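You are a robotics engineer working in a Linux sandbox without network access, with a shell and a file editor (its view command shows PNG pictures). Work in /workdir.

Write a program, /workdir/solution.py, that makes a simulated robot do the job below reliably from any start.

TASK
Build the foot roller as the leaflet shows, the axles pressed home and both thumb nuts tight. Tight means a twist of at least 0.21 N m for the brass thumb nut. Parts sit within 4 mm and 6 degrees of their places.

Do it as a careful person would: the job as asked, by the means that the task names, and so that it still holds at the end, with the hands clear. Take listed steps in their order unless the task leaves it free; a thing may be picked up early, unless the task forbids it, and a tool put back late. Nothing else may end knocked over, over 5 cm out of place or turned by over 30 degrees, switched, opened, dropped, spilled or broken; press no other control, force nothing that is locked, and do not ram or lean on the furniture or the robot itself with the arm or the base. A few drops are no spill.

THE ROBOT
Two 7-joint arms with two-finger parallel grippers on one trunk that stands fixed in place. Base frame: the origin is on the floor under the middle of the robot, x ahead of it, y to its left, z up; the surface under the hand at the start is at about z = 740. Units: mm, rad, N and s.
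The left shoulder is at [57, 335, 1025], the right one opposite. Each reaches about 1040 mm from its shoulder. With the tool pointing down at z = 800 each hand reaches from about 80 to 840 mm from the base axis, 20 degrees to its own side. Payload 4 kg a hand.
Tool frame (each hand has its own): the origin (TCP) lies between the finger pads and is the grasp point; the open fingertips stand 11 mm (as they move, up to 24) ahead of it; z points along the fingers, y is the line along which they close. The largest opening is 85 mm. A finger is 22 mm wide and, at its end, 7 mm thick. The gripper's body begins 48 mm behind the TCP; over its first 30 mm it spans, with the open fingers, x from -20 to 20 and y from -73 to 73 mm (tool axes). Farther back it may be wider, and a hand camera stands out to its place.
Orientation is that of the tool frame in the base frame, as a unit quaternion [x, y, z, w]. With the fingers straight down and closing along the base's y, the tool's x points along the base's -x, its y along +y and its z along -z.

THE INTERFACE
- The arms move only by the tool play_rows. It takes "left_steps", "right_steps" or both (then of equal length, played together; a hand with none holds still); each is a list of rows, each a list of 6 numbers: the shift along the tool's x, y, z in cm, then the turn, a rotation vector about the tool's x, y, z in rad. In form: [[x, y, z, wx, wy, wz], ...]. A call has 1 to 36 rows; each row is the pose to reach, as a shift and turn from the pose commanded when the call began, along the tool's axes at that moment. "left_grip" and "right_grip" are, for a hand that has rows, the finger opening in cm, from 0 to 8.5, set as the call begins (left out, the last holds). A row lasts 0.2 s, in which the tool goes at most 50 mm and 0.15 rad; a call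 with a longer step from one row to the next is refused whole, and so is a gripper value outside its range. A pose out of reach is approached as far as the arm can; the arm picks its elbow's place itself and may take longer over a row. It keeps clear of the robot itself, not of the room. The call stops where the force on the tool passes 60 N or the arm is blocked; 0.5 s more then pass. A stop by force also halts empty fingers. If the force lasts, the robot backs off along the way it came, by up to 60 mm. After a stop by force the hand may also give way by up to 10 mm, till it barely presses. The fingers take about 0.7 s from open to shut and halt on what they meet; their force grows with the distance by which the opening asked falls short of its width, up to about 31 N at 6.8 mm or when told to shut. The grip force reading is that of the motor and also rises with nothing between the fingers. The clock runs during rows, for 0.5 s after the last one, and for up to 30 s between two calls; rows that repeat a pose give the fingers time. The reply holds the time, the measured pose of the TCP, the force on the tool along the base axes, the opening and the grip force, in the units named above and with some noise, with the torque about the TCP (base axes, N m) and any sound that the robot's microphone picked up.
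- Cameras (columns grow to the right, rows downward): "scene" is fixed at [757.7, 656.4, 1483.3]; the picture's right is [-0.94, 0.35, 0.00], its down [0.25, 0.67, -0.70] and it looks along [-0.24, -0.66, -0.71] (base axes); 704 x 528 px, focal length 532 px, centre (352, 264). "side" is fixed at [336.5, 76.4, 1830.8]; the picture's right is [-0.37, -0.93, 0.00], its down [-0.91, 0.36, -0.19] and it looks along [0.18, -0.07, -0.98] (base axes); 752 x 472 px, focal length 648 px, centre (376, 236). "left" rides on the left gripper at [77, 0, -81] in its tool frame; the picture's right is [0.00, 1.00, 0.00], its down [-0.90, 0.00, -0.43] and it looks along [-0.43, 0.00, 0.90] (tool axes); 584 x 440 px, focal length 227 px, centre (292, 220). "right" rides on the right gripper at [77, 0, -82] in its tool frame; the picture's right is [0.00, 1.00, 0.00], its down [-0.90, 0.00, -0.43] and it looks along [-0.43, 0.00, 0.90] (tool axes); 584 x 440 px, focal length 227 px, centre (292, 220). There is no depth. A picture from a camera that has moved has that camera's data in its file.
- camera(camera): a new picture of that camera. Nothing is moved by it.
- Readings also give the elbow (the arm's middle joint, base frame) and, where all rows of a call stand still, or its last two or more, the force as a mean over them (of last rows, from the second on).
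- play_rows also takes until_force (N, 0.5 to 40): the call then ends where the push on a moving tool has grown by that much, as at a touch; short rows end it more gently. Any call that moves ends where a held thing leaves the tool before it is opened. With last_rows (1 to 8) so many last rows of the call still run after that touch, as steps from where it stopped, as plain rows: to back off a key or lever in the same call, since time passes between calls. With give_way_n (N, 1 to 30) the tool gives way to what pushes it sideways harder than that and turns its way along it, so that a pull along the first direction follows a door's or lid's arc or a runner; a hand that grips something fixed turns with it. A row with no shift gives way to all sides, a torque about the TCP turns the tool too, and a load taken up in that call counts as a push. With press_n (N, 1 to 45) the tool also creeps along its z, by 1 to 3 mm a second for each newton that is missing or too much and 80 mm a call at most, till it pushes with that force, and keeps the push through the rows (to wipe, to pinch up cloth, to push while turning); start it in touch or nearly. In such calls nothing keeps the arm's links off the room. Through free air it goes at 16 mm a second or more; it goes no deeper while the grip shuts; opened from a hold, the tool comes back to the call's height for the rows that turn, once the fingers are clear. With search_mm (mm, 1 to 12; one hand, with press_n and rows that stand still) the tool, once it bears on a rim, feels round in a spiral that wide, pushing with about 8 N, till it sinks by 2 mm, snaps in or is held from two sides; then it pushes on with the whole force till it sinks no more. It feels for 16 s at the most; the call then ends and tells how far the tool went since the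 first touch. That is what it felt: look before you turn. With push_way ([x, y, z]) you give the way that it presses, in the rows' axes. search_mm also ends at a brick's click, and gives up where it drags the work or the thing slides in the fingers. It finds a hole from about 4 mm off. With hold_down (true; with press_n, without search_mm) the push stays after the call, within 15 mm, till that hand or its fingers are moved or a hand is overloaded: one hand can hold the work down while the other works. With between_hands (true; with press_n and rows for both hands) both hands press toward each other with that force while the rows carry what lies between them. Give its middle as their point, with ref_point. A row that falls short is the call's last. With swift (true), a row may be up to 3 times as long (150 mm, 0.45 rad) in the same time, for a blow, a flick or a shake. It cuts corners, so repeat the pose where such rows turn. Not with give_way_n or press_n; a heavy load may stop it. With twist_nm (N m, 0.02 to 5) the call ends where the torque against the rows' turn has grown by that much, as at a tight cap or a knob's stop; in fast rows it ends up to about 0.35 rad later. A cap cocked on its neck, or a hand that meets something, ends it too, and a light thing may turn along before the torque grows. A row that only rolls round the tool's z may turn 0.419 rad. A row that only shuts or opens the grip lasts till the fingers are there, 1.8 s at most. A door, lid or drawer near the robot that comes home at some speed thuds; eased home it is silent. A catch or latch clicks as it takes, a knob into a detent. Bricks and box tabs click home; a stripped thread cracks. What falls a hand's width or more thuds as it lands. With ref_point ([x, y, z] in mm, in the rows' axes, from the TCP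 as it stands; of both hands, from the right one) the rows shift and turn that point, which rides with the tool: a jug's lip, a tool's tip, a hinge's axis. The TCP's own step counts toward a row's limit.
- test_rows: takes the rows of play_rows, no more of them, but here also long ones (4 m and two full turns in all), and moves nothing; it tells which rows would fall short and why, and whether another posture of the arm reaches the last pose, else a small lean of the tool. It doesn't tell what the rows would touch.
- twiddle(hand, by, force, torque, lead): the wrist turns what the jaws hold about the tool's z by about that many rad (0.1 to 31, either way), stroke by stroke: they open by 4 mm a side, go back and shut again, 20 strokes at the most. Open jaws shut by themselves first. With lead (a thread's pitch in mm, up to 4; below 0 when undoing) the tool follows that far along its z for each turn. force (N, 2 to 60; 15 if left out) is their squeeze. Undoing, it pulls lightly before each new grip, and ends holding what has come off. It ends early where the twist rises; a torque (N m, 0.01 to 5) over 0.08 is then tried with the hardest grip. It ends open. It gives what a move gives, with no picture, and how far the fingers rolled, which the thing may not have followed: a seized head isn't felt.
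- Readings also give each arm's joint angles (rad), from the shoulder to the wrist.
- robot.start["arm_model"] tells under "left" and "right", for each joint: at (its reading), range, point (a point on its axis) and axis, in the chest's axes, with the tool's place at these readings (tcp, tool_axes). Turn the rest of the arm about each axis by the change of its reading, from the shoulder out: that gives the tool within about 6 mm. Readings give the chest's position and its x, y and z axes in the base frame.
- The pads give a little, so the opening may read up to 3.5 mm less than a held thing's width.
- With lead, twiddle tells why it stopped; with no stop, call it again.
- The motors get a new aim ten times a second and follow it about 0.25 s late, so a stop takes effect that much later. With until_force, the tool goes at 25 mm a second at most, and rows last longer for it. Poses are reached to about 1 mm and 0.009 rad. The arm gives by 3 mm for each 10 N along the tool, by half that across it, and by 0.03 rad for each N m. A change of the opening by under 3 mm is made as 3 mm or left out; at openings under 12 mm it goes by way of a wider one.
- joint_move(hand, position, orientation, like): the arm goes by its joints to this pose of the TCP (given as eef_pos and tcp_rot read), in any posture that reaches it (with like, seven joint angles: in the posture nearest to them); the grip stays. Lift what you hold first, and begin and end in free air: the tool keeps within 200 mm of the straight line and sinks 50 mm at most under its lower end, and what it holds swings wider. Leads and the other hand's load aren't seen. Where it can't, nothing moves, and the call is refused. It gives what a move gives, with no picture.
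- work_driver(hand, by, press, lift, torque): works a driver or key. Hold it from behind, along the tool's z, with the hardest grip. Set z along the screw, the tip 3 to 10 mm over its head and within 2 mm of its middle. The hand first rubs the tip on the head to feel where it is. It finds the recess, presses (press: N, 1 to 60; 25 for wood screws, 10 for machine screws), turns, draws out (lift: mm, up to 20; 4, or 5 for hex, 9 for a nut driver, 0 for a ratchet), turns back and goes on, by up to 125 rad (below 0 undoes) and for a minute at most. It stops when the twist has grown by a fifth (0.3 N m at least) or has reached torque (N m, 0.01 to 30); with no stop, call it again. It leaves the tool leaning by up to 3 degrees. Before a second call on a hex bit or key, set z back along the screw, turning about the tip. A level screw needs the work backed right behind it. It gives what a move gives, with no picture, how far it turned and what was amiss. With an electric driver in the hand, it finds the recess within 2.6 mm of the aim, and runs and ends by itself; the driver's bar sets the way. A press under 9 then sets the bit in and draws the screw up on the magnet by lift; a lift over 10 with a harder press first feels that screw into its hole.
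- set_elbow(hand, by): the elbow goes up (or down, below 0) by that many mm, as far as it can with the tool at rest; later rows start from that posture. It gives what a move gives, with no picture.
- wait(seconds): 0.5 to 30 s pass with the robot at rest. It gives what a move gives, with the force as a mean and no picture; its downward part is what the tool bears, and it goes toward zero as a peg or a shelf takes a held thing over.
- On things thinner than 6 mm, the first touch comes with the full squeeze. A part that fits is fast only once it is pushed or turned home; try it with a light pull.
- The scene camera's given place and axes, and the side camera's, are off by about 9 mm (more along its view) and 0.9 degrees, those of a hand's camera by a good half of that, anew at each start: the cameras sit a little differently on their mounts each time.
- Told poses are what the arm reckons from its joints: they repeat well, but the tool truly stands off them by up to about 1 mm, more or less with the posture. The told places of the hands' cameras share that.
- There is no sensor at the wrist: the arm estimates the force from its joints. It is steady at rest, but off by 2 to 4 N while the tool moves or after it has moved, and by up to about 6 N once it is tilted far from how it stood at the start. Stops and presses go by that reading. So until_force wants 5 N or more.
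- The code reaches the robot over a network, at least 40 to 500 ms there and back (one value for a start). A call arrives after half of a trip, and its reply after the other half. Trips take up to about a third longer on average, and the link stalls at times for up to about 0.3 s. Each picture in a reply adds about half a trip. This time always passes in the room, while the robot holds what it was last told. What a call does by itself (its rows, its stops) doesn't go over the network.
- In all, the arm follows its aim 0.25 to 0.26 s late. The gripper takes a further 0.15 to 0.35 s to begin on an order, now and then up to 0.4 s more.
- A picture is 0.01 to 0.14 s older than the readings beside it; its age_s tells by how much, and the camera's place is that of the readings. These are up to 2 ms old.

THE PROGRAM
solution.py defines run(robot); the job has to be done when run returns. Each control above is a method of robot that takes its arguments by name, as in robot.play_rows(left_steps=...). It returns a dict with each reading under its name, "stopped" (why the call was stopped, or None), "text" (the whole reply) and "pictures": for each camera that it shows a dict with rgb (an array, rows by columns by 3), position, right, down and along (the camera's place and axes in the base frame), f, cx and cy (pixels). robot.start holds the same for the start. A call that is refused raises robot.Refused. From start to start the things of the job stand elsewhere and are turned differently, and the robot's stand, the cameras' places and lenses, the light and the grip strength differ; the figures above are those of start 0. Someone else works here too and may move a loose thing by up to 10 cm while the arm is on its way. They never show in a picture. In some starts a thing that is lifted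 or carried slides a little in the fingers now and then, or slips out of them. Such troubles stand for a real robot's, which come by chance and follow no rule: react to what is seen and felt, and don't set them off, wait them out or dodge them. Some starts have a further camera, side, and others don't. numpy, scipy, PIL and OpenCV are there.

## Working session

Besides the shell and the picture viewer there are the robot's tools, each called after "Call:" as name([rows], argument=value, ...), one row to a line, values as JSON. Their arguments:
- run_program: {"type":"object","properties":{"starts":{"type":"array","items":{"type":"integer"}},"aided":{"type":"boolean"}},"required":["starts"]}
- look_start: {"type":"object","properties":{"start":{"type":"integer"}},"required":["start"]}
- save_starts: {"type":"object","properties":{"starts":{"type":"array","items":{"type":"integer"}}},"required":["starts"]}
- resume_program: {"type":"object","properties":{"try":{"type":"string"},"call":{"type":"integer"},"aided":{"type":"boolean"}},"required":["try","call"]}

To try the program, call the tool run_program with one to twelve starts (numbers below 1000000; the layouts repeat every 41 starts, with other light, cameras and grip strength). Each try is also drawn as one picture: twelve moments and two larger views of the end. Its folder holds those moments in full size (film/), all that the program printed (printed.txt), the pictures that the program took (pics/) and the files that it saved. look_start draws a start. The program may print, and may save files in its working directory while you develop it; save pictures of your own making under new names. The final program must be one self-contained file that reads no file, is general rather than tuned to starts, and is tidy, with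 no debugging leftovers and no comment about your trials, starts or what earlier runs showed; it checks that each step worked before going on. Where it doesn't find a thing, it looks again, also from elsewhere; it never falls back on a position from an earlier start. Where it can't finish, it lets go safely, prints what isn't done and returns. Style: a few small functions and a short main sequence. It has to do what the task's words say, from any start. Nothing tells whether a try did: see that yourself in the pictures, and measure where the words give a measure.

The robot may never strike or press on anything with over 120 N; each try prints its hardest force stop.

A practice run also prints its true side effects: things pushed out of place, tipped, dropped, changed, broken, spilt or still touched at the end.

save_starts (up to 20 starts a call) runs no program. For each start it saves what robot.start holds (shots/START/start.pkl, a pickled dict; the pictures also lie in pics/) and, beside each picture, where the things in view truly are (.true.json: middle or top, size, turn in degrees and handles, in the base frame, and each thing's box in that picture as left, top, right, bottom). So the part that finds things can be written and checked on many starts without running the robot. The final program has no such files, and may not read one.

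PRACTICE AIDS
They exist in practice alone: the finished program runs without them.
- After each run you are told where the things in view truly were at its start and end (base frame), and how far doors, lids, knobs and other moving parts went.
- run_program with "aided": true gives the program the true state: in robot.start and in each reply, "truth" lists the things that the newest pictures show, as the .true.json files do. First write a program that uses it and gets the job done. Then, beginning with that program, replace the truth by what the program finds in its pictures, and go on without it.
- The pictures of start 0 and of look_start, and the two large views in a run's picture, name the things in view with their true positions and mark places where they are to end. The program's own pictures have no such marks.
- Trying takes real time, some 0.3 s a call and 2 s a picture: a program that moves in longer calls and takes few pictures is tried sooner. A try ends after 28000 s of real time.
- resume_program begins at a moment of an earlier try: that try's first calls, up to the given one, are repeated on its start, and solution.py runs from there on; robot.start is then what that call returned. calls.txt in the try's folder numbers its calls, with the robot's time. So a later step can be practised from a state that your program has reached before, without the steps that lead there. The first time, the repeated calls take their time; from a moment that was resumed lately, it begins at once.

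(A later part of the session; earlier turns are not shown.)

```bash
cd /workdir && cat src/a_head.py src/b_geom.py src/c_pic.py src/d_fit.py
```

```text
"""Builds the foot roller of the leaflet with two arms and their hand cameras.

The hands survey the table and calibrate their cameras on a wooden board. Then every part is
looked at again, picked, measured in the fingers, brought to its seat and checked there. After
any trouble the table is surveyed anew; a part that has fallen over is stood up first.
Lengths are in mm and angles in rad, in the base frame unless a comment says otherwise.
"""
import itertools
from dataclasses import dataclass, field, replace
from functools import cached_property, lru_cache

import cv2
import numpy as np
from scipy.optimize import least_squares, minimize
from scipy.spatial.transform import Rotation

# ---------------------------------------------------------------- the kit and the robot

TABLE = 740.0
UP = np.array([0.0, 0.0, 1.0])
SIZE = {  # length, width, height
    "frame": (260, 64, 18), "post": (10, 10, 155), "bar": (260, 52, 16), "axle": (10, 10, 133),
    "pale": (35, 35, 54), "dark": (35, 35, 54), "red": (35, 35, 36), "nut": (27, 27, 12),
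    "holder": (148, 40, 8), "socket": (18, 18, 42), "leaflet": (420, 195, 265),
}
STEPS = {  # the leaflet's steps in their order: kind of part, its seats, parts on each seat
    "axle": ((-1, 0, 1), 1), "pale": ((-2, 2), 2), "dark": ((-1, 1), 2), "red": ((0,), 3),
    "bar": ((0,), 1), "nut": ((-2, 2), 1),
}
ROLLERS = ("pale", "dark", "red")
BORED = ROLLERS + ("nut",)
COLOUR = {"frame": "wood", "bar": "wood", "pale": "wood", "dark": "dark", "red": "red", "nut": "brass",
          "axle": "steel", "post": "steel"}
PITCH, SOCKET_PITCH = 47.0, 50.0  # between the seats of the frame (-2 to 2) and of the holder
AXLE_FOOT, BAR_FOOT, POST_TOP = TABLE + 6, TABLE + 127, TABLE + 155
NUT_FOOT, NUT_TRAVEL = TABLE + 149, 6.0  # a nut on the start of its thread, and its way down to the bar
NUT_TORQUE = 0.3                  # N m

GRIP_HEIGHT = {"pale": 32, "dark": 32, "red": 14, "nut": 2, "bar": 2, "axle": 100}  # fingertips over the foot
TRAVEL = POST_TOP + 12            # on the way, an empty hand stays over the posts
CARRY = TABLE + 62                # and a load over the rollers on the table
LEANS = (0.0, 0.15, -0.15, 0.3, -0.3, 0.45, -0.45, 0.6, 0.75)
SHOULDER = {"left": np.array([57.0, 335.0, 1025.0]), "right": np.array([57.0, -335.0, 1025.0])}
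UPPER_ARM, FOREARM, WRIST_TO_TCP = 421.0, 314.5, 309.5
LONGEST_SPAN = UPPER_ARM + FOREARM - 14


class Trouble(Exception):
    """A step did not go as it should."""


class Moved(Trouble):
    """A part is not as it was last seen, and the hand has touched nothing."""


# ---------------------------------------------------------------- geometry

def unit(angle):
    return np.array([np.cos(angle), np.sin(angle), 0.0])


def wrap(angle, period=2 * np.pi):
    return (angle + period / 2) % period - period / 2


def flat(vector):
    return float(np.hypot(vector[0], vector[1]))


def at_height(point, z):
    """The point, or the pose, at another height."""
    return np.r_[point[:2], z, point[3:]]


def turned(points, yaw):
    return points @ np.array([unit(yaw), unit(yaw + np.pi / 2), UP])


def tool_axes(heading, lean):
    """Fingers down with the camera side toward heading; lean tips the fingers that way too."""
    ahead = unit(heading)
    x, z = np.cos(lean) * ahead + np.sin(lean) * UP, np.sin(lean) * ahead - np.cos(lean) * UP
    return np.array([x, [ahead[1], -ahead[0], 0.0], z]).T


@lru_cache(maxsize=None)
def rays(count):
    """Level directions all round."""
    return np.array([unit(angle) for angle in np.arange(count) * 2 * np.pi / count])


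def patch(reach, cell):
    """A level square of points round the origin."""
    ticks = np.arange(-(reach // cell), reach // cell + 1) * cell
    return np.stack(np.meshgrid(ticks, ticks, [0.0], indexing="ij"), -1)[:, :, 0]


@lru_cache(maxsize=None)
def around(reach):
    """Fine level shifts up to this length."""
    shifts = patch(reach, 0.3)
    return shifts[np.linalg.norm(shifts, axis=-1) <= reach]


def surface(box, cell=8.0):
    """Points on a box that is given by its x, y and z ranges."""
    ticks = [np.linspace(a, b, int(abs(b - a) / cell) + 2) for a, b in box]
    grid = np.stack(np.meshgrid(*ticks, indexing="ij"), -1)
    inner = np.zeros(grid.shape[:3], bool)
    inner[1:-1, 1:-1, 1:-1] = True
    return grid[~inner]


def spaced(poses, step):
    """Poses at equal steps along this line of poses. A radian of turn counts as 320 mm."""
    legs = np.diff(poses, axis=0)
    lengths = np.maximum(np.linalg.norm(legs[:, :3], axis=1), 320 * np.linalg.norm(legs[:, 3:], axis=1))
    way = np.r_[0, np.cumsum(lengths + 1e-6)]
    ticks = np.linspace(0, way[-1], int(way[-1] / step) + 2)
    return np.array([np.interp(ticks, way, column) for column in np.transpose(poses)]).T


def on_side(kind):
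    """The size of a part that lies on its side."""
    length, width, height = SIZE[kind]
    return (height, width, length) if length == width else (length, height, width)


@dataclass(eq=False)
class Thing:
    """A box or a cylinder, and the parts that ride on it, placed along its own axes."""
    kind: str
    at: np.ndarray                # the middle of its underside
    yaw: float = 0.0
    size: tuple = None
    pitch: float = 0.0            # how steeply it rises along its length
    parts: list = field(default_factory=list)

    def __post_init__(self):
        self.at, self.size = np.array(self.at, float), self.size or SIZE[self.kind]

    @property
    def is_round(self):
        return self.size[0] == self.size[1]

    @property
    def is_lying(self):
        return self.size == on_side(self.kind)

    @property
    def is_fallen(self):
        return self.is_lying or self.pitch != 0

    @property
    def top(self):
        return self.at[2] + self.size[2] + self.size[0] / 2 * abs(np.sin(self.pitch))

    @property
    def middle(self):
        return self.at - self.size[2] / 2 * tool_axes(self.yaw, self.pitch)[:, 2]

    def place(self, along, across=0.0, up=0.0):
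        return self.at + turned(np.array([along, across, up]), self.yaw)

    def pieces(self):
        return [self] + [Thing(part.kind, self.place(*part.at), self.yaw, part.size) for part in self.parts]

    def distance(self, points):
        """Signed distance of the points from its outline, seen from above."""
        if self.is_round:
            return np.hypot(points[..., 0] - self.at[0], points[..., 1] - self.at[1]) - self.size[0] / 2
        half = np.array([self.size[0] * np.cos(self.pitch), self.size[1]]) / 2
        beyond = np.abs(turned(points - self.at, -self.yaw)[..., :2]) - half
        return np.linalg.norm(np.maximum(beyond, 0), axis=-1) + np.minimum(beyond.max(-1), 0)

    def corners(self):
        local = np.array(list(itertools.product((-1, 1), repeat=3)))
        if SIZE[self.kind][0] == SIZE[self.kind][1]:
            local = np.r_[rays(12) - UP, rays(12) + UP][:, ::-1 if self.is_lying else 1]
        return self.middle + (local * self.size / 2) @ tool_axes(self.yaw, self.pitch).T

    def points(self):
        local = surface([(-side / 2, side / 2) for side in self.size])
        return self.middle + local @ tool_axes(self.yaw, self.pitch).T


# ---------------------------------------------------------------- arm, gripper and ways to hold a part

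def bearing(side, point):
    return float(np.arctan2(point[1] - SHOULDER[side][1], point[0] - SHOULDER[side][0]))


def wrist_of(pose):
    """A pose is the TCP's x, y and z, a heading and a lean."""
    return pose[:3] - WRIST_TO_TCP * tool_axes(*pose[3:])[:, 2]


def span(side, pose):
    return np.linalg.norm(wrist_of(pose) - SHOULDER[side])


def reaches(side, pose):
    """Whether the arm, elbow up, holds this pose well inside the ranges of its joints."""
    (_, y, z), wrist, length = tool_axes(*pose[3:]).T, wrist_of(pose), span(side, pose)
    if not 270 < length < LONGEST_SPAN or wrist[0] < 150:
        return False
    outward = bearing(side, wrist)
    slope = np.arcsin((wrist[2] - SHOULDER[side][2]) / length)
    slope -= np.arccos((length ** 2 + FOREARM ** 2 - UPPER_ARM ** 2) / (2 * length * FOREARM))
    forearm = np.cos(slope) * unit(outward) + np.sin(slope) * UP
    bend = np.arccos(forearm @ z)
    hinge = np.cross(forearm, z) / max(np.sin(bend), 1e-6)
    return bool(0.15 < bend < 1.93 and hinge @ unit(outward + np.pi / 2) > 0.3
                and -y @ hinge > np.cos(2.6 if bend > 0.35 else 1.9) and abs(pose[3] - outward) < 2.7)


def eased(pose):
    """The pose with a steep lean taken back; the arm travels in such poses."""
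    return pose * [1, 1, 1, 1, abs(pose[4]) < 0.8]


def fingertip(opening):
    """How far the fingertips stand ahead of the TCP."""
    return np.sqrt(57.2 ** 2 - (opening / 2 - 6) ** 2) - 33.0


def gripper_boxes(opening):
    """The hand as boxes in its tool frame."""
    half, tip = opening / 2, fingertip(opening)
    wide = max(68, half + 33)
    boxes = [((-20, 20), (-wide, wide), (-105, -50)), ((-36, 36), (-36, 36), (-260, -105)),
             ((-56, -29), (-15, 15), (-124, -85)), ((64, 102), (-15, 15), (-122, -84)),
             ((36, 70), (-6, 6), (-128, -105)), ((36, 85), (-47, 47), (-176, -134))]
    for s in (-1, 1):
        boxes += [((-11, 11), (s * half, s * (half + 7)), (tip - 6, tip)),
                  ((-11, 11), (s * half, s * (half + 14)), (tip - 39, tip - 6)),
                  ((-16, 16), (s * half, s * min(half + 42, 76)), (-50, tip - 39))]
    return boxes


@lru_cache(maxsize=None)
def gripper_points(opening):
    """Points on the hand and the wrist, in the tool frame."""
    wrist = surface(((-50, 50), (-50, 50), (-360, -240)), 14)
    return np.concatenate([wrist] + [surface(box) for box in gripper_boxes(opening)])


@dataclass(eq=False)
class Hold:
    """How a part sits in a hand."""
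    kind: str
    size: tuple
    lean: float                   # the hand's lean at which the part is level
    middle: np.ndarray            # in the tool frame
    along: float                  # the grip's way from the middle of the part
    yaw: float                    # against the hand's heading
    width: float
    opening: float                # of the fingers as they come and go
    cost: float

    def pose(self, part, heading, height=None):
        """The pose near this heading that holds the part where it is, or with its underside at this height."""
        if not part.is_round:
            heading += wrap(part.yaw - self.yaw - heading, np.pi)
        lean = self.lean + part.pitch * np.cos(heading - part.yaw)
        lift = 0 if height is None else height - part.at[2]
        return np.r_[part.middle + lift * UP - tool_axes(heading, lean) @ self.middle, heading, lean]

    def stood_up(self):
        """The same grip on a lying cylinder, with the hand tipped so that it stands. None if that is too far."""
        if self.size == SIZE[self.kind][::-1] and self.lean < -0.4 and not self.yaw:
            return replace(self, size=SIZE[self.kind], lean=self.lean + np.pi / 2)


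def hold_of(part, lean, along=0.0, yaw=0.0, gap=14.0):
    """The hold at this lean, so far from the middle of the part; with a yaw, aslant or by its ends."""
    width, (ahead, _, up) = np.abs([np.sin(yaw), np.cos(yaw)]) @ part.size[:2], tool_axes(0, lean)
    aside = np.clip(14 * np.sin(lean), -9, 9)
    height = (1.2 if part.is_lying else GRIP_HEIGHT[part.kind]) + (11 - abs(aside)) * abs(np.sin(lean))
    middle = np.array([-aside, 0, fingertip(width)]) + (part.size[2] / 2 - height) * up - along * ahead
    cost = 2 * lean ** 2 + abs(along) / 25 + (14 - gap) / 4 + 4 * abs(np.sin(2 * yaw))
    return Hold(part.kind, part.size, lean, middle, along, yaw, width, width + gap, cost)


def holds(part):
    """The ways to take a part as it stands or lies. One that leans is not fit to be stood up at once."""
    leans, alongs = LEANS, [0.0]
    if part.is_fallen:
        leans = (0.0, 0.3, -0.3, 0.45, 0.75) + (() if part.pitch else (-0.45, -0.6))
    if part.size[0] > 100:
        alongs = [0.0, 25.0, -25.0, 45.0, -45.0]
    elif part.is_lying and part.kind in ROLLERS:
        alongs = [part.size[0] / 7]
    ways = [hold_of(part, lean, along, gap=gap) for lean in leans for along in alongs for gap in (14.0, 6.0)]
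    if part.is_lying and part.size[0] < 60:
        ways += [hold_of(part, lean, yaw=turn * np.pi / 8) for lean in leans for turn in (4, 1, -1, 2, -2, 3, -3)]
    return ways


# ---------------------------------------------------------------- pictures

def shows(stuff, warm, red, light):
    """Where these tints are those of the stuff."""
    brass = (warm > 0.55) & ((red < 0.33 * warm) | ((warm - red > 0.76) & (red < 0.45 * warm)))
    brown = (red > np.maximum(0.53 * warm, 0.15)) & (light < -0.1)
    return {
        "table": (warm < 0.14) & (light > -0.6),
        "wood": (warm > 0.62) & (red < 0.54 * warm) & (light > -1.1) & ~brass,
        "red": (warm > 0.55) & (red > 0.68 * warm),
        "dark": (warm < 0.9) & (red < 0.52) & ((light < -1.1) | brown),
        "brass": brass,
        "grey": (warm > 0.08) & (warm < 0.33) & (light < -0.3),
        "steel": (warm > 0.16) & (warm < 0.5) & (light > -0.25),
    }[stuff]


class Picture:
    """A hand camera's picture. mount is that camera's own correction (mm, mrad), shared by all
    its pictures, so that a later calibration also mends the earlier ones."""

    def __init__(self, shot, mount, tcp, axes, opening):
        self.rgb = np.asarray(shot["rgb"], np.float32)
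        self.focal, self.middle = shot["f"], np.array([shot["cx"], shot["cy"]]) - 0.5
        self.told_origin = np.asarray(shot["position"], float)
        self.told_axes = Rotation.from_matrix(np.array([shot["right"], shot["down"], shot["along"]]).T).as_matrix()
        self.mount, self.tcp, self.axes, self.opening, self.masks = mount, tcp, axes, opening, {}

    def camera(self):
        turn = cv2.Rodrigues(self.mount[3:] / 1000)[0]
        return self.told_origin + self.told_axes @ self.mount[:3], self.told_axes @ turn

    def project(self, points):
        origin, axes = self.camera()
        local = (np.asarray(points) - origin) @ axes
        return self.middle + self.focal * local[..., :2] / np.maximum(local[..., 2:], 5)

    def sample(self, image, points):
        pixels = np.atleast_2d(self.project(points)).astype(np.float32)
        return cv2.remap(image, pixels[..., 0], pixels[..., 1], cv2.INTER_LINEAR)

    def view(self, blockers=()):
        """1 where neither the hand's own fingers nor these things block the view."""
        mask = np.ones(self.rgb.shape[:2], np.float32)
        fingers = [self.tcp + np.array(list(itertools.product(*box))) @ self.axes.T
                   for box in gripper_boxes(self.opening) if max(box[2]) > -60]
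        for corners in fingers + [thing.corners() for thing in blockers]:
            cv2.fillConvexPoly(mask, cv2.convexHull(self.project(corners).astype(np.int32)), 0)
        return cv2.erode(mask, np.ones((7, 7), np.uint8))

    @cached_property
    def tints(self):
        """Log ratios red/blue and red/green and log brightness, all against the blue table top."""
        logs = np.log(cv2.GaussianBlur(self.rgb, (0, 0), 1.0) + 4)
        lit = logs[logs[..., 2] > np.percentile(logs[..., 2], 40)]
        warmth = lit[:, 0] - lit[:, 2]
        logs = logs - np.median(lit[warmth <= np.percentile(warmth, 20)], axis=0)
        return logs[..., 0] - logs[..., 2], logs[..., 0] - logs[..., 1], logs.mean(-1)

    def mask(self, stuff):
        """1 where the picture has the colour of this stuff, bores and highlights in it included."""
        if stuff not in self.masks:
            mask = shows(stuff, *self.tints).astype(np.uint8)
            if stuff == "steel":
                mask = cv2.morphologyEx(mask, cv2.MORPH_OPEN, np.ones((3, 3)))
            if stuff != "table":
                rims = cv2.findContours(mask, cv2.RETR_LIST, cv2.CHAIN_APPROX_SIMPLE)[0]
                cv2.fillPoly(mask, [rim for rim in rims if 0 < cv2.contourArea(rim, oriented=True) < 900], 1)
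            self.masks[stuff] = mask
        return self.masks[stuff].astype(np.float32)

    def edges(self, kind):
        """An image that falls by about 1 across the outline of this kind of thing."""
        smooth = cv2.GaussianBlur(self.rgb, (0, 0), 0.7)
        if kind == "holder":
            return -np.log(smooth[..., 2] + 4)
        wood = smooth[..., 0][self.mask("wood") > 0]
        return (smooth[..., 0] / (np.percentile(wood, 70) if wood.size else 180.0)) ** 2


# ---------------------------------------------------------------- exact places from edges

@lru_cache(maxsize=None)
def outline(kind):
    """Points on the edges of a thing's top face, and at each the way off that face."""
    length, width, height = SIZE[kind]
    points, ways = [], []
    for s in (-1, 1):
        for t in np.linspace(-1, 1, 28):
            points.append([t * (length / 2 - 7), s * width / 2, 0])
            ways.append([0, s, 0])
        for t in np.linspace(-1, 1, 10):
            points.append([s * length / 2, t * (width / 2 - 7), 0])
            ways.append([s, 0, 0])
    for seat in {"bar": range(-2, 3), "frame": range(-1, 2), "holder": []}[kind]:
        points += list((3.5 if abs(seat) == 2 else 5.6) * rays(12) + [seat * PITCH, 0, 0])
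        ways += list(-rays(12))
    return np.array(points) + height * UP, np.array(ways, float)


def seen_outline(thing, picture):
    """The outline where the thing now is. The holder shows its foot on the side toward the camera."""
    points, ways = (turned(part, thing.yaw) for part in outline(thing.kind))
    points = points + thing.at
    if thing.kind == "holder":
        points[((picture.told_origin - points) * ways).sum(1) > 0, 2] = TABLE
    return points, ways


def trace(picture, image, view, points, ways, reach):
    """Looks across each edge point for the sharpest fall of image.
    Returns the pixels found, the directions searched, which points are in view and which show a fall."""
    pixels = picture.project(points)
    ahead = picture.project(points + 0.2 * ways) - pixels
    along = picture.project(points + 0.2 * np.cross(ways, UP)) - pixels
    across = along[:, ::-1] * [-1, 1]
    across *= (np.sign((across * ahead).sum(1)) / (np.linalg.norm(across, axis=1) + 1e-9))[:, None]
    steps = np.arange(-reach - 1, reach + 1.01, 0.5)
    lines = (pixels[:, None] + steps[:, None] * across[:, None]).astype(np.float32)
    seen = cv2.remap(view, lines[..., 0], lines[..., 1], cv2.INTER_LINEAR).min(1) > 0.99
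    profile = cv2.remap(image, lines[..., 0], lines[..., 1], cv2.INTER_CUBIC, borderMode=cv2.BORDER_REPLICATE)
    fall = profile[:, :-2] - profile[:, 2:]
    best, each = np.clip(fall.argmax(1), 1, fall.shape[1] - 2), np.arange(len(points))
    before, peak, after = (fall[each, best + k] for k in (-1, 0, 1))
    offset = steps[best + 1] + 0.25 * np.clip((after - before) / np.maximum(2 * peak - before - after, 1e-6), -1, 1)
    return pixels + offset[:, None] * across, across, seen, seen & (peak > 0.05) & (peak >= np.maximum(before, after))


def fit(thing, pictures, blockers=(), reaches=(6, 3, 2), mount=None):
    """Moves the thing, and the camera's mount if given, till its outline lies on the edges in the
    pictures. Returns how many points of the outline then match and how many are in view."""
    images = [(picture, picture.edges(thing.kind), picture.view(blockers)) for picture in pictures]
    start = np.r_[thing.at[:2], thing.yaw * 100, [] if mount is None else mount]

    def misfits(values, found):
        thing.at, thing.yaw = at_height(values, thing.at[2]), values[2] / 100
        if mount is not None:
            mount[:] = values[3:]
        return np.concatenate([((picture.project(seen_outline(thing, picture)[0]) - pixels) * across).sum(1)[good]
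                               for picture, (pixels, across, _, good) in zip(pictures, found)])

    values = start
    for reach in reaches:
        found = [trace(*image, *seen_outline(thing, image[0]), reach) for image in images]
        values = least_squares(lambda v: np.r_[misfits(v, found), (v - start) / 15], values,
                               loss="cauchy", f_scale=reach / 4, max_nfev=12, diff_step=1e-6).x
        errors = misfits(values, found)
    return int((np.abs(errors) < 0.8).sum()), int(sum(seen.sum() for _, _, seen, _ in found))


def refit(thing, pictures, blockers):
    """Finds a board or the holder again near where it was. Tells whether its edges are there."""
    for reaches in ((4, 2, 2), (16, 10, 5, 3, 2)):
        trial = replace(thing)
        matched, seen = fit(trial, pictures, blockers, reaches)
        if matched >= max(16, 0.55 * seen):
            thing.at, thing.yaw = trial.at, trial.yaw
            return True
    return False


def fit_bore(thing, picture, shifts):
    """Moves an upright roller or nut by the shift at which its dark bore shows best. Tells whether it shows."""
    radius, chamfer = (3.1, 0.5) if thing.kind == "nut" else (5.8, 1.4)
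    middles, shade = at_height(thing.at, thing.top - chamfer) + shifts, np.log(picture.rgb[..., 0] + 15)
    score = sum(np.sign(off) * picture.sample(shade, middles[:, None] + (radius + off) * rays(24)).mean(1)
                for off in (-1.8, -0.6, 0.6, 1.8)) / 2
    face = middles[score.argmax()] + (radius + 4) * rays(16)
    found = score.max() > 0.2 and picture.sample(picture.mask(COLOUR[thing.kind]), face).mean() > 0.4
    if found:
        thing.at = thing.at + shifts[score.argmax()]
    return found


# ---------------------------------------------------------------- poses from silhouettes

def lookalikes(kind, known):
    return [piece for piece in known if COLOUR.get(piece.kind) in (COLOUR[kind], None)]


def evidence(thing, picture, known):
    """1 where the picture has the thing's colour, -1 where it has not, 0 where known things leave it open."""
    mask, hiding = picture.mask(COLOUR[thing.kind]), [piece for piece in known if piece.top > thing.at[2] + 1]
    return mask * picture.view(lookalikes(thing.kind, known)) - (1 - mask) * picture.view(hiding)


def taken_in(thing, picture, image):
    """The sum of the image over the thing's silhouette."""
    hull = cv2.convexHull(picture.project(thing.corners()).astype(np.float32))[:, 0]
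    low, high = np.maximum([hull.min(0) - 2, hull.max(0) + 3], 0).astype(int)
    window = image[low[1]:high[1], low[0]:high[0]]
    if not window.size:
        return 0.0
    shape = np.zeros(window.shape, np.uint8)
    cv2.fillConvexPoly(shape, np.round((hull - low) * 16).astype(np.int32), 255, cv2.LINE_AA, 4)
    return float((window * shape).sum()) / 255


def cover(thing, pictures, known):
    """From -1 to 1, how well the pictures show the thing's colour where it is. 0 if it is hidden."""
    layers = [(picture, evidence(thing, picture, known)) for picture in pictures]
    seen = sum(taken_in(thing, picture, np.abs(image)) for picture, image in layers)
    return sum(taken_in(thing, *layer) for layer in layers) / (seen + 60)


def fit_shape(thing, layers, free=3):
    """Changes the first so many of x, y, yaw, z and pitch till the silhouettes take in the most evidence.
    Returns that sum and the thing in its new pose."""
    def moved(values):
        x, y, yaw, z, pitch = np.r_[values, np.zeros(5 - free)] / [1, 1, thing.size[0] / 2, 1, thing.size[0] / 2]
        return replace(thing, at=thing.at + [x, y, z], yaw=thing.yaw + yaw, pitch=thing.pitch + pitch)

    best = minimize(lambda values: -sum(taken_in(moved(values), *layer) for layer in layers), np.zeros(free),
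                    method="Nelder-Mead",
                    options={"initial_simplex": 7 * np.eye(free + 1, free) - 1.5, "xatol": 0.2, "fatol": np.inf})
    return -best.fun, moved(best.x)


def fit_stray(rough, pictures, known):
    """How a part near this rough place stands, lies or leans. None if there is no such part."""
    kind, layers = rough.kind, [(picture, evidence(rough, picture, known)) for picture in pictures]
    levels = [TABLE] + [piece.top for piece in known if piece.kind in ("frame", "bar") and piece.distance(rough.at) < 15]
    turns = np.arange(0, np.pi, np.pi / 4) if rough.is_round else [0.0]
    ways = [(SIZE[kind], 0.0)] + [(on_side(kind), turn) for turn in turns]
    score, part = max((fit_shape(Thing(kind, at_height(rough.at, z), rough.yaw + turn, size), layers)
                       for z in levels for size, turn in ways), key=lambda pair: pair[0])
    if not part.is_round:
        better, tilted = max((fit_shape(replace(part, pitch=pitch), layers, 5) for pitch in (-0.25, 0.0, 0.25)),
                             key=lambda pair: pair[0])
        if better > 1.06 * score and abs(tilted.pitch) * part.size[0] > 6:
            tilted.at[2] += max(0, TABLE - tilted.corners()[:, 2].min())
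            score, part = better, tilted
    area = sum(taken_in(part, picture, picture.view()) for picture in pictures)
    return part if score > 0.25 * area and cover(part, pictures, known) > 0.4 else None
```

```bash
cd /workdir && cat src/e_find.py src/f_hand.py src/g_world.py
```

```text
# ---------------------------------------------------------------- finding things on the table

CELL = 3.0
GRID = np.stack(np.meshgrid(np.arange(150, 1100, CELL), np.arange(-780, 780, CELL), [0.0], indexing="ij"), -1)[:, :, 0]


def cell_of(point):
    return tuple(np.clip(np.round((point[:2] - GRID[0, 0, :2]) / CELL).astype(int), 0, np.array(GRID.shape[:2]) - 1))


def table_map(pictures, stuff, heights, blockers=()):
    """For each spot of the table, how surely this stuff is over it at all these heights (0 to 1).
    Near views count most."""
    total, weights = 0.0, 1e-3
    planes = [GRID + (TABLE + height) * UP for height in heights]
    for picture in pictures:
        layers = np.dstack([picture.mask(stuff), picture.view(blockers)])
        share, weight = np.min([picture.sample(layers, plane) for plane in planes], axis=0).transpose(2, 0, 1)
        weight = weight * (400 ** 2 / ((planes[0] - picture.told_origin) ** 2).sum(-1)) ** 2
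        total, weights = total + weight * share, weights + weight
    return (total / weights).astype(np.float32)


def find_shape(votes, shape, yaws, rim=7.0):
    """The best place for this shape: votes inside it and none right around it."""
    points, best = patch(flat(shape.size) / 2 + rim, CELL), (-9.0, None)
    for yaw in yaws:
        distance = Thing(shape.kind, np.zeros(3), yaw, shape.size).distance(points)
        inside, around = distance < -1.5, (distance >= 0) & (distance < rim)
        if shape.kind == "leaflet":
            around &= turned(points, -yaw)[..., 1] < 0
        score = cv2.filter2D(votes, -1, (inside / inside.sum() - around / around.sum()).astype(np.float32))
        if score.max() > best[0]:
            at = at_height(GRID[np.unravel_index(score.argmax(), score.shape)], TABLE)
            best = float(score.max()), Thing(shape.kind, at, yaw, shape.size)
    return best


def find_all(votes, shape, least, most=6):
    """All places where this shape scores at least so much, with their scores, the best first."""
    votes, found = votes.copy(), []
    for _ in range(most):
        score, thing = find_shape(votes, shape, [0.0] if shape.is_round else np.arange(0, np.pi, 0.045))
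        if score < least:
            break
        votes[thing.distance(GRID) < 7] = 0
        found.append((score, thing))
    return found


def find_table(pictures):
    """How far inside the table's outline each spot is; below 0 outside."""
    bare = cv2.morphologyEx((table_map(pictures, "table", [0]) > 0.5).astype(np.uint8), cv2.MORPH_OPEN, np.ones((5, 5)))
    rims = cv2.findContours(bare, cv2.RETR_EXTERNAL, cv2.CHAIN_APPROX_SIMPLE)[0]
    top = cv2.fillConvexPoly(np.zeros_like(bare), cv2.convexHull(max(rims, key=cv2.contourArea)), 1)
    return CELL * (cv2.distanceTransform(top, cv2.DIST_L2, 5) - cv2.distanceTransform(1 - top, cv2.DIST_L2, 5))


def find_leaflet(pictures):
    """The leaflet, as steps that rise from its lower edge. That edge has bare table before and beside it."""
    length, depth, height = SIZE["leaflet"]
    hidden = 1 - np.max([table_map([picture], "table", [0]) for picture in pictures], axis=0)
    score, strip = find_shape(hidden, Thing("leaflet", np.zeros(3), 0, (length, 70, 0)),
                              np.arange(-0.9, 0.9, 0.04) - np.pi / 2, rim=15)
    steps = [Thing("leaflet", [0, 12 * k, 0], size=(length, depth - 24 * k, height * (k + 1) / 6)) for k in range(6)]
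    return [Thing("leaflet", strip.place(0, depth / 2 - 35), strip.yaw, (length, depth, 5), parts=steps)] * (score > 0.6)


def nearest(pictures, thing, count):
    return sorted(pictures, key=lambda picture: flat(picture.told_origin - thing.at))[:count]


def find_boards(pictures, kinds, blockers, level=TABLE):
    """The frame and the bar. They differ in width and holes, so their edges tell which is which."""
    votes = table_map(pictures, "wood", [level + 17 - TABLE], blockers)
    spots = [spot for _, spot in find_all(votes, Thing("frame", np.zeros(3)), 0.3, len(kinds))]

    def tried(spot, kind):
        boards = {picture: Thing(kind, at_height(spot.at, level), spot.yaw) for picture in nearest(pictures, spot, 4)}
        return max(((fit(board, [picture], blockers, (10, 5, 3, 2))[0], board) for picture, board in boards.items()),
                   key=lambda pair: pair[0])

    fits = {(spot, kind): tried(spot, kind) for spot in spots for kind in kinds}
    choices = [[fits[pair] for pair in zip(spots, order)] for order in itertools.permutations(kinds)]
    best = max(choices, key=lambda choice: sum(matched for matched, _ in choice))
    return [board for matched, board in best if matched > 30]


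# ---------------------------------------------------------------- the hands

class Hand:
    """One arm with its gripper and camera."""

    def __init__(self, robot, side, readings):
        self.robot, self.side, self.readings = robot, side, readings
        self.mount, self.parked, self.heard = np.zeros(6), False, ""
        self.load = None          # the hold of the part in the fingers
        self.left = None          # the last part, where it left them

    def call(self, control, **arguments):
        reply = getattr(self.robot, control)(**arguments)
        self.readings.update(reply)
        self.heard += str(reply.get("heard") or "")
        return reply

    def read(self, name):
        return np.array(self.readings[f"{self.side}_{name}"], float)

    @property
    def point(self):
        return self.read("eef_pos")

    @property
    def axes(self):
        return Rotation.from_quat(self.read("tcp_rot")).as_matrix()

    @property
    def opening(self):
        return float(self.read("opening"))

    @property
    def pose(self):
        """The heading is unwound by the last joint, which is at zero with the camera away from the shoulder."""
        axes, roll = self.axes, self.read("joint angles")[6] * (-1 if self.side == "left" else 1)
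        rough = bearing(self.side, self.point) + roll
        heading = rough + wrap(np.arctan2(axes[0, 1], -axes[1, 1]) - rough)
        return np.r_[self.point, heading, np.arctan2(axes[2, 0], -axes[2, 2])]

    @property
    def held(self):
        """The load, where it now is."""
        load, (heading, lean) = self.load, self.pose[3:]
        part = Thing(load.kind, np.zeros(3), heading + load.yaw, load.size, (lean - load.lean) * np.cos(load.yaw))
        return replace(part, at=self.point + self.axes @ load.middle - part.middle)

    def body(self):
        """Points on the hand and its load, in the tool frame."""
        if not self.load:
            return gripper_points(50)
        return np.r_[gripper_points(self.load.width), (self.held.points() - self.point) @ self.axes]

    def play(self, rows, grip=None, **options):
        if grip is not None:
            options[f"{self.side}_grip"] = grip / 10
        self.parked = False
        reply = self.call("play_rows", **{f"{self.side}_steps": [list(map(float, row)) for row in rows]}, **options)
        if self.load and (self.opening < 0.5 * min(self.load.size) or "left the tool" in str(reply["stopped"])):
            self.left, self.load = self.held, None
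            raise Trouble(f"the {self.left.kind} slipped out of the {self.side} hand")
        return reply

    def glide(self, poses, step, rest, **options):
        """Goes through these poses in rows of this length. Tells why it was stopped, if so."""
        ahead, most = np.atleast_2d(poses), min(33, int(900 / step))
        while len(ahead):
            now, ahead = np.split(spaced([self.pose, *ahead], step)[1:], [most])
            start, axes = self.point, self.axes
            rows = [[*(axes.T @ (pose[:3] - start) / 10),
                     *Rotation.from_matrix(axes.T @ tool_axes(*pose[3:])).as_rotvec()] for pose in now]
            stopped = self.play(rows + rows[-1:] * (0 if len(ahead) else rest), **options)["stopped"]
            if stopped or np.linalg.norm(self.point - now[-1, :3]) > 25:
                return stopped

    def move(self, poses, step=44.0, rest=1, **options):
        """A move through free air, which has to arrive."""
        goal = np.atleast_2d(poses)[-1]
        for way in (poses, goal, goal):
            stopped = self.glide(way, step, rest, **options)
            miss = np.linalg.norm(self.point - goal[:3])
            if stopped:
                raise Trouble(f"the {self.side} hand was {stopped}")
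            if not (2 if rest else 6) < miss < 25:
                break
        if miss > 6:
            raise Trouble(f"the {self.side} hand does not get to {goal[:3].round()}")

    def feel(self, pose, step=5.0, force=8):
        """A slow move that ends at a touch. Tells whether there was one."""
        return bool(self.glide(pose, step, 1, until_force=force))

    def feel_round(self):
        """Presses down and feels round for the way in."""
        down = [float(part) for part in self.axes.T @ -UP]
        self.play([[0] * 6] * 8, press_n=12, push_way=down, search_mm=5)

    def rise(self, z):
        if z > self.point[2] + 3:
            self.move(at_height(self.pose, z), rest=0)

    def grip(self, opening):
        self.play([[0] * 6], grip=opening)
        return self.opening

    def let_go(self):
        if self.load:
            self.left, self.load = self.held, None
        self.grip(min(self.opening + 12, 85))

    def raise_elbow(self):
        """Keeps the elbow over the line to the wrist, away from the walls and the other arm."""
        aside = unit(bearing(self.side, wrist_of(self.pose)) + np.pi / 2)
        if abs((self.read("elbow") - SHOULDER[self.side]) @ aside) > 110:
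            self.call("set_elbow", hand=self.side, by=200)

    def look(self):
        shot = self.call("camera", camera=self.side)["pictures"][self.side]
        return Picture(shot, self.mount, self.point, self.axes, self.opening)

    def outward(self, radius, angle, z, lean):
        """The pose at this distance from the shoulder, facing away from it."""
        return np.r_[at_height(SHOULDER[self.side] + radius * unit(angle), z), angle, lean]


# ---------------------------------------------------------------- what stands where, and room for a hand

@dataclass
class Stance:
    """How a hand stands to take or leave a part. The part is let go by `fall` above its place."""
    cost: float
    pose: np.ndarray
    fall: float

    @property
    def heading(self):
        return self.pose[3]


def lifts(points, pieces, margins):
    """How far these points must be raised to pass the pieces, for each margin to the side."""
    needed = np.zeros(len(margins))
    for piece in pieces:
        depths = piece.top + 3 - points[:, 2]
        distance = piece.distance(points[depths > 0])
        needed = np.maximum(needed, [depths[depths > 0][distance < margin].max(initial=0) for margin in margins])
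    return needed


@dataclass
class World:
    """What is known to be on the table."""
    things: list = field(default_factory=list)
    inside: np.ndarray = None     # for each spot of GRID, how far it is inside the table's outline
    shunned: list = field(default_factory=list)  # poses in which something went wrong

    def one(self, kind):
        for thing in self.things:
            if thing.kind == kind:
                return thing
        raise Trouble(f"the {kind} is not in sight")

    def pieces(self, kinds=SIZE):
        return [piece for thing in self.things if thing.kind in kinds for piece in thing.pieces()]

    def loose(self, kind):
        return [piece for piece in self.pieces({kind, "holder"}) if piece.kind == kind]

    def others(self, thing):
        return [piece for piece in self.pieces() if piece.kind != thing.kind or np.linalg.norm(piece.at - thing.at) > 8]

    def forget(self, gone):
        self.things = [thing for thing in self.things if thing is not gone]
        for holder in (thing for thing in self.things if thing.kind == "holder"):
            holder.parts = [part for part in holder.parts
                            if part.kind != gone.kind or np.linalg.norm(holder.place(*part.at) - gone.at) > 8]

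    # ---- the frame's seats

    def count(self, kind, seat=None):
        """How many parts of this kind are on the frame, or on one of its seats."""
        return sum(part.kind == kind and seat in (None, round(part.at[0] / PITCH))
                   for thing in self.things if thing.kind == "frame" for part in thing.parts)

    def open_seats(self, kind):
        seats, each = STEPS[kind]
        return [seat for seat in seats if self.count(kind, seat) < each]

    def missing(self, kind):
        seats, each = STEPS[kind]
        return len(seats) * each - self.count(kind) - len(self.loose(kind)) > 0

    def seat(self, kind, seat):
        """The next part of this kind, as it is to be left on that seat."""
        frame = self.one("frame")
        z = {"axle": AXLE_FOOT, "bar": BAR_FOOT, "nut": NUT_FOOT}.get(
            kind, frame.top + self.count(kind, seat) * SIZE[kind][2])
        return Thing(kind, at_height(frame.place(seat * PITCH), z), frame.yaw)

    def fill(self, kind, seat):
        self.one("frame").parts.append(Thing(kind, [seat * PITCH, 0, self.seat(kind, seat).at[2] - TABLE]))

    # ---- reading pictures

    def read_frame(self, pictures, held=()):
        """Finds the frame's exact place near the known one, by its board or by the bar on it.
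        Tells whether it is there; where its edges are hidden, its colour has to show that."""
        frame = self.one("frame")
        board = self.seat("bar", 0) if self.count("bar") else replace(frame)
        blockers = [piece for piece in self.pieces() if piece.top > board.top + 1 and piece.kind != "leaflet"]
        if refit(board, pictures, blockers + list(held)):
            frame.at, frame.yaw = at_height(board.at, TABLE), board.yaw
            return True
        return bool(held) and cover(board, pictures, blockers + list(held)) > -0.1

    def read_large_things(self, pictures):
        """The table, the leaflet, the boards and the holder. Known ones keep what rides on them."""
        if self.inside is None:
            self.inside, self.things = find_table(pictures), find_leaflet(pictures)
        self.things = [thing for thing in self.things if thing.kind != "bar"]
        known, blockers = {thing.kind: thing for thing in self.things}, self.pieces({"leaflet"})
        settled = "frame" in known and self.read_frame(nearest(pictures, known["frame"], 3))
        if self.count("bar"):
            found = [] if settled else [Thing("frame", at_height(bar.at, TABLE), bar.yaw)
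                                        for bar in find_boards(pictures, ["bar"], blockers, BAR_FOOT)]
        elif settled:
            found = find_boards(pictures, ["bar"], blockers + self.pieces({"frame"}))
        else:
            found = find_boards(pictures, ["frame", "bar"], blockers)
        if "holder" not in known or any(part.kind == "axle" for part in known["holder"].parts):
            votes = table_map(pictures, "grey", [6], blockers + found) * (self.inside > 0)
            found += [holder for _, holder in find_all(votes, Thing("holder", np.zeros(3)), 0.35, 1)]
        for thing in found:
            old = known.get(thing.kind)
            if old:
                old.at, old.yaw = thing.at, old.yaw + wrap(thing.yaw - old.yaw, np.pi)
                continue
            if thing.kind == "frame":
                thing.parts = [Thing("post", [seat * PITCH, 0, 0]) for seat in (-2, 2)]
            if thing.kind == "holder":
                thing.parts = [Thing(kind, [seat * SOCKET_PITCH, 0, up]) for seat in (-1, 0, 1)
                               for kind, up in (("socket", 0), ("axle", AXLE_FOOT - TABLE))]
            self.things.append(thing)

    def read_small_things(self, pictures, near=None):
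        """Forgets the rollers and nuts in whose place bare table shows, and adds upright ones that are new."""
        for picture in pictures:
            bare = picture.mask("table") * picture.view()
            self.things = [thing for thing in self.things
                           if thing.kind not in BORED or picture.sample(bare, thing.middle + 6 * rays(8)).mean() < 0.8]
        area = (self.inside > 0) & (True if near is None else np.linalg.norm((GRID - near)[..., :2], axis=-1) < 170)
        large, found = self.pieces({"leaflet", "frame", "bar", "holder"}), []
        for kind in BORED:
            votes = table_map(pictures, COLOUR[kind], [2, SIZE[kind][2] / 2, SIZE[kind][2] - 2], large)
            found += find_all(votes * area, Thing(kind, np.zeros(3)), 0.45)
        for _, thing in sorted(found, key=lambda pair: -pair[0]):
            if all(other.distance(thing.at) > 9 for other in self.things):
                if any(fit_bore(thing, picture, around(9)) for picture in nearest(pictures, thing, 3)):
                    self.things.append(thing)

    def suspects(self, kind, pictures):
        """Rough places of parts of this kind that are not accounted for, the likeliest first."""
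        shape, found = Thing(kind, np.zeros(3), size=on_side(kind) if kind == "axle" else None), []
        for level in [TABLE] + [piece.top for piece in self.pieces({"frame"}) if piece.kind == "bar"]:
            height = level - TABLE + min(shape.size) / 2
            votes = table_map(pictures, COLOUR[kind], [height], lookalikes(kind, self.pieces())) * (self.inside > 0)
            found += [(score, replace(spot, at=at_height(spot.at, level))) for score, spot in find_all(votes, shape, 0.15, 3)]
        return [spot for _, spot in sorted(found, key=lambda pair: -pair[0])]

    # ---- room for a hand

    def stance(self, side, part, hold, most_fall=0.0, headings=None):
        """The best way for this hand to hold the part where it is, and to come and go straight up."""
        outward, best = bearing(side, part.at), None
        if headings is None:
            headings = (outward + np.arange(-10, 11) * np.pi / 12 if part.is_round
                        else outward + wrap(part.yaw - hold.yaw - outward, np.pi) + np.pi * np.arange(-1, 2))
        pieces = [piece for piece in self.others(part) if piece.distance(part.at) < 180 + 260 * abs(hold.lean)]
        idle_hand = np.array([290, -SHOULDER[side][1], 0])
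        for heading in sorted(headings, key=lambda heading: abs(heading - outward)):
            pose = hold.pose(part, heading)
            above, axes = at_height(pose, max(pose[2] + 20, TRAVEL + 27)), tool_axes(*pose[3:])
            tcp, camera, wrist = pose[:3] + np.array([[0, 0, 0], [105, 0, -85], [0, 0, -WRIST_TO_TCP]]) @ axes.T
            cost = hold.cost + 0.06 * abs(heading - outward) + max(0, 20 - self.inside[cell_of(camera)]) / 60
            cost += 2.5 * (span(side, at_height(pose, pose[2] + TRAVEL + 8 - part.at[2])) > LONGEST_SPAN)
            cost += 3 * sum(np.abs((pose - bad) * [1, 1, 1, 50, 150]).max() < 20 for bad in self.shunned)
            if ((best and cost > best.cost) or not all(reaches(side, each) for each in (pose, above, eased(above)))
                    or min(flat(point - idle_hand) for point in (tcp, camera, wrist)) < 155
                    or (flat(wrist) > flat(tcp) + 5 and self.inside[cell_of(wrist)] < 60)):
                continue
            points = tcp + gripper_points(hold.opening) @ axes.T
            falls = np.maximum(lifts(points, pieces, (14, 8, 4, 1.5)), TABLE + 0.5 - points[:, 2].min())
            for fall, squeeze in zip(falls, (0, 0.25, 1, 3)):
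                total = cost + squeeze + fall / 150
                if fall <= most_fall and (not best or total < best.cost):
                    best = Stance(total, pose, fall)
        return best

    def free_spots(self, part):
        """The part on free spots of the table, those near it and near the frame first."""
        spots, pieces = GRID[::8, ::8][self.inside[::8, ::8] > 70] + TABLE * UP, self.pieces()
        for piece in pieces:
            spots = spots[piece.distance(spots) > 30 + part.size[1] / 2]
        frame = self.one("frame")
        for spot in sorted(spots, key=lambda spot: flat(spot - part.at) + flat(spot - frame.at)):
            for turn in [0.0] if part.is_round else np.array([0, 1, -1, 2]) * np.pi / 4:
                place = Thing(part.kind, spot, part.yaw + turn, part.size)
                line = np.linspace(place.place(-part.size[0] / 2), place.place(part.size[0] / 2), 12)
                if part.is_round or (min(self.inside[cell_of(end)] for end in line[[0, -1]]) > 25 and
                                     all(piece.distance(line).min() > 25 + part.size[1] / 2 for piece in pieces)):
                    yield place

    def shoves(self, part):
        """Level shifts that bring the part into the open and within reach, the best first."""
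        body, others, found = part.points(), self.others(part), []

        def room(shift):
            return min(piece.distance(body + shift).min() for piece in others)

        def worth(shift):
            far = min(flat(part.at + shift - shoulder) for shoulder in SHOULDER.values())
            return min(room(shift), 70) + min(self.inside[cell_of(part.at + shift)], 90) - max(far, 620) - flat(shift) / 8

        least = min(room(0 * UP) - 3, 4)
        for way in turned(rays(16), part.yaw):
            for length in range(20, 181, 20):
                if room(length * way) < least or self.inside[cell_of(part.at + length * way)] < 45:
                    break
                found += [length * way] * (length > 20)
        return sorted(found, key=worth, reverse=True)

    def pushing(self, side, part, shift):
        """The stance of a shut hand behind the part from which it can push it by this shift."""
        back = next(part.at - shift * gap / flat(shift) for gap in itertools.count(20, 2)
                    if part.distance(part.at - shift * gap / flat(shift)) > 18)
        spots = [Thing("post", at_height(back + shift * share, TABLE)) for share in np.linspace(0, 1, 7)]
        cleared = World([thing for thing in self.things if thing is not part], self.inside, self.shunned)
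        for lean, turn in itertools.product(LEANS, (0, 1, -1, 2, -2, 3, -3, 4, -4, 5, -5, 6, -6)):
            tip = Hold("post", SIZE["post"], lean, 0, 0.0, 0.0, 0.0, 0.0, 0.0)
            tip.middle = [0, 0, fingertip(0)] + (SIZE["post"][2] / 2 - 2 - 11 * abs(np.sin(lean))) * tool_axes(0, lean)[2]
            heading = [bearing(side, part.at) + turn * np.pi / 8]
            stance = self.stance(side, spots[0], tip, headings=heading)
            if stance and all(cleared.stance(side, spot, tip, headings=heading) for spot in spots[1:]):
                return stance

    def passing_height(self, body, pose, loaded):
        """The height of the pose, raised till the body is well clear of everything under it."""
        floor, gap = (CARRY, 17) if loaded else (TRAVEL, 9)
        points = pose[:3] + body @ tool_axes(*pose[3:]).T
        raised = max(0, floor - points[:, 2].min())
        pieces = [piece for piece in self.pieces() if piece.distance(pose[:3]) < 190 + 260 * abs(pose[4])]
        return pose[2] + raised + lifts(points + (raised - gap) * UP, pieces, [22])[0]

    def way(self, hand, goal):
        """Poses from over the hand's to over the goal: straight, or by a place nearer to the shoulder if that
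        stays lower or better within reach. A load is carried no higher than it has to be."""
        start, body, ways = hand.pose, hand.body(), []
        ends = np.array([start, eased(start), eased(goal), goal]) * [1, 1, not hand.load, 1, 1]
        middle = hand.outward(480, bearing(hand.side, ends.mean(0)), ends[:, 2].mean(), 0)
        turns = [middle + [0, 0, 0, end[3] - bearing(hand.side, end), 0] for end in (start, goal)]
        for detour, line in ((0, ends), (25, np.insert(ends, 2, turns, axis=0))):
            poses = spaced(line, 18)
            needed = np.array([self.passing_height(body, pose, hand.load) for pose in poses])
            needed = np.max([needed, np.r_[start[2], needed[:-1]], np.r_[needed[1:], goal[2]]], axis=0)
            poses[:, 2] = np.minimum(np.maximum.accumulate(needed), np.maximum.accumulate(needed[::-1])[::-1])
            strained = sum(span(hand.side, pose) > LONGEST_SPAN + 6 for pose in poses)
            ways.append((needed.max() + detour + 100 * strained, poses))
            if ways[0][0] < max(start[2], goal[2], TRAVEL + 27) + 25:
                break
        return min(ways, key=lambda way: way[0])[1]
```

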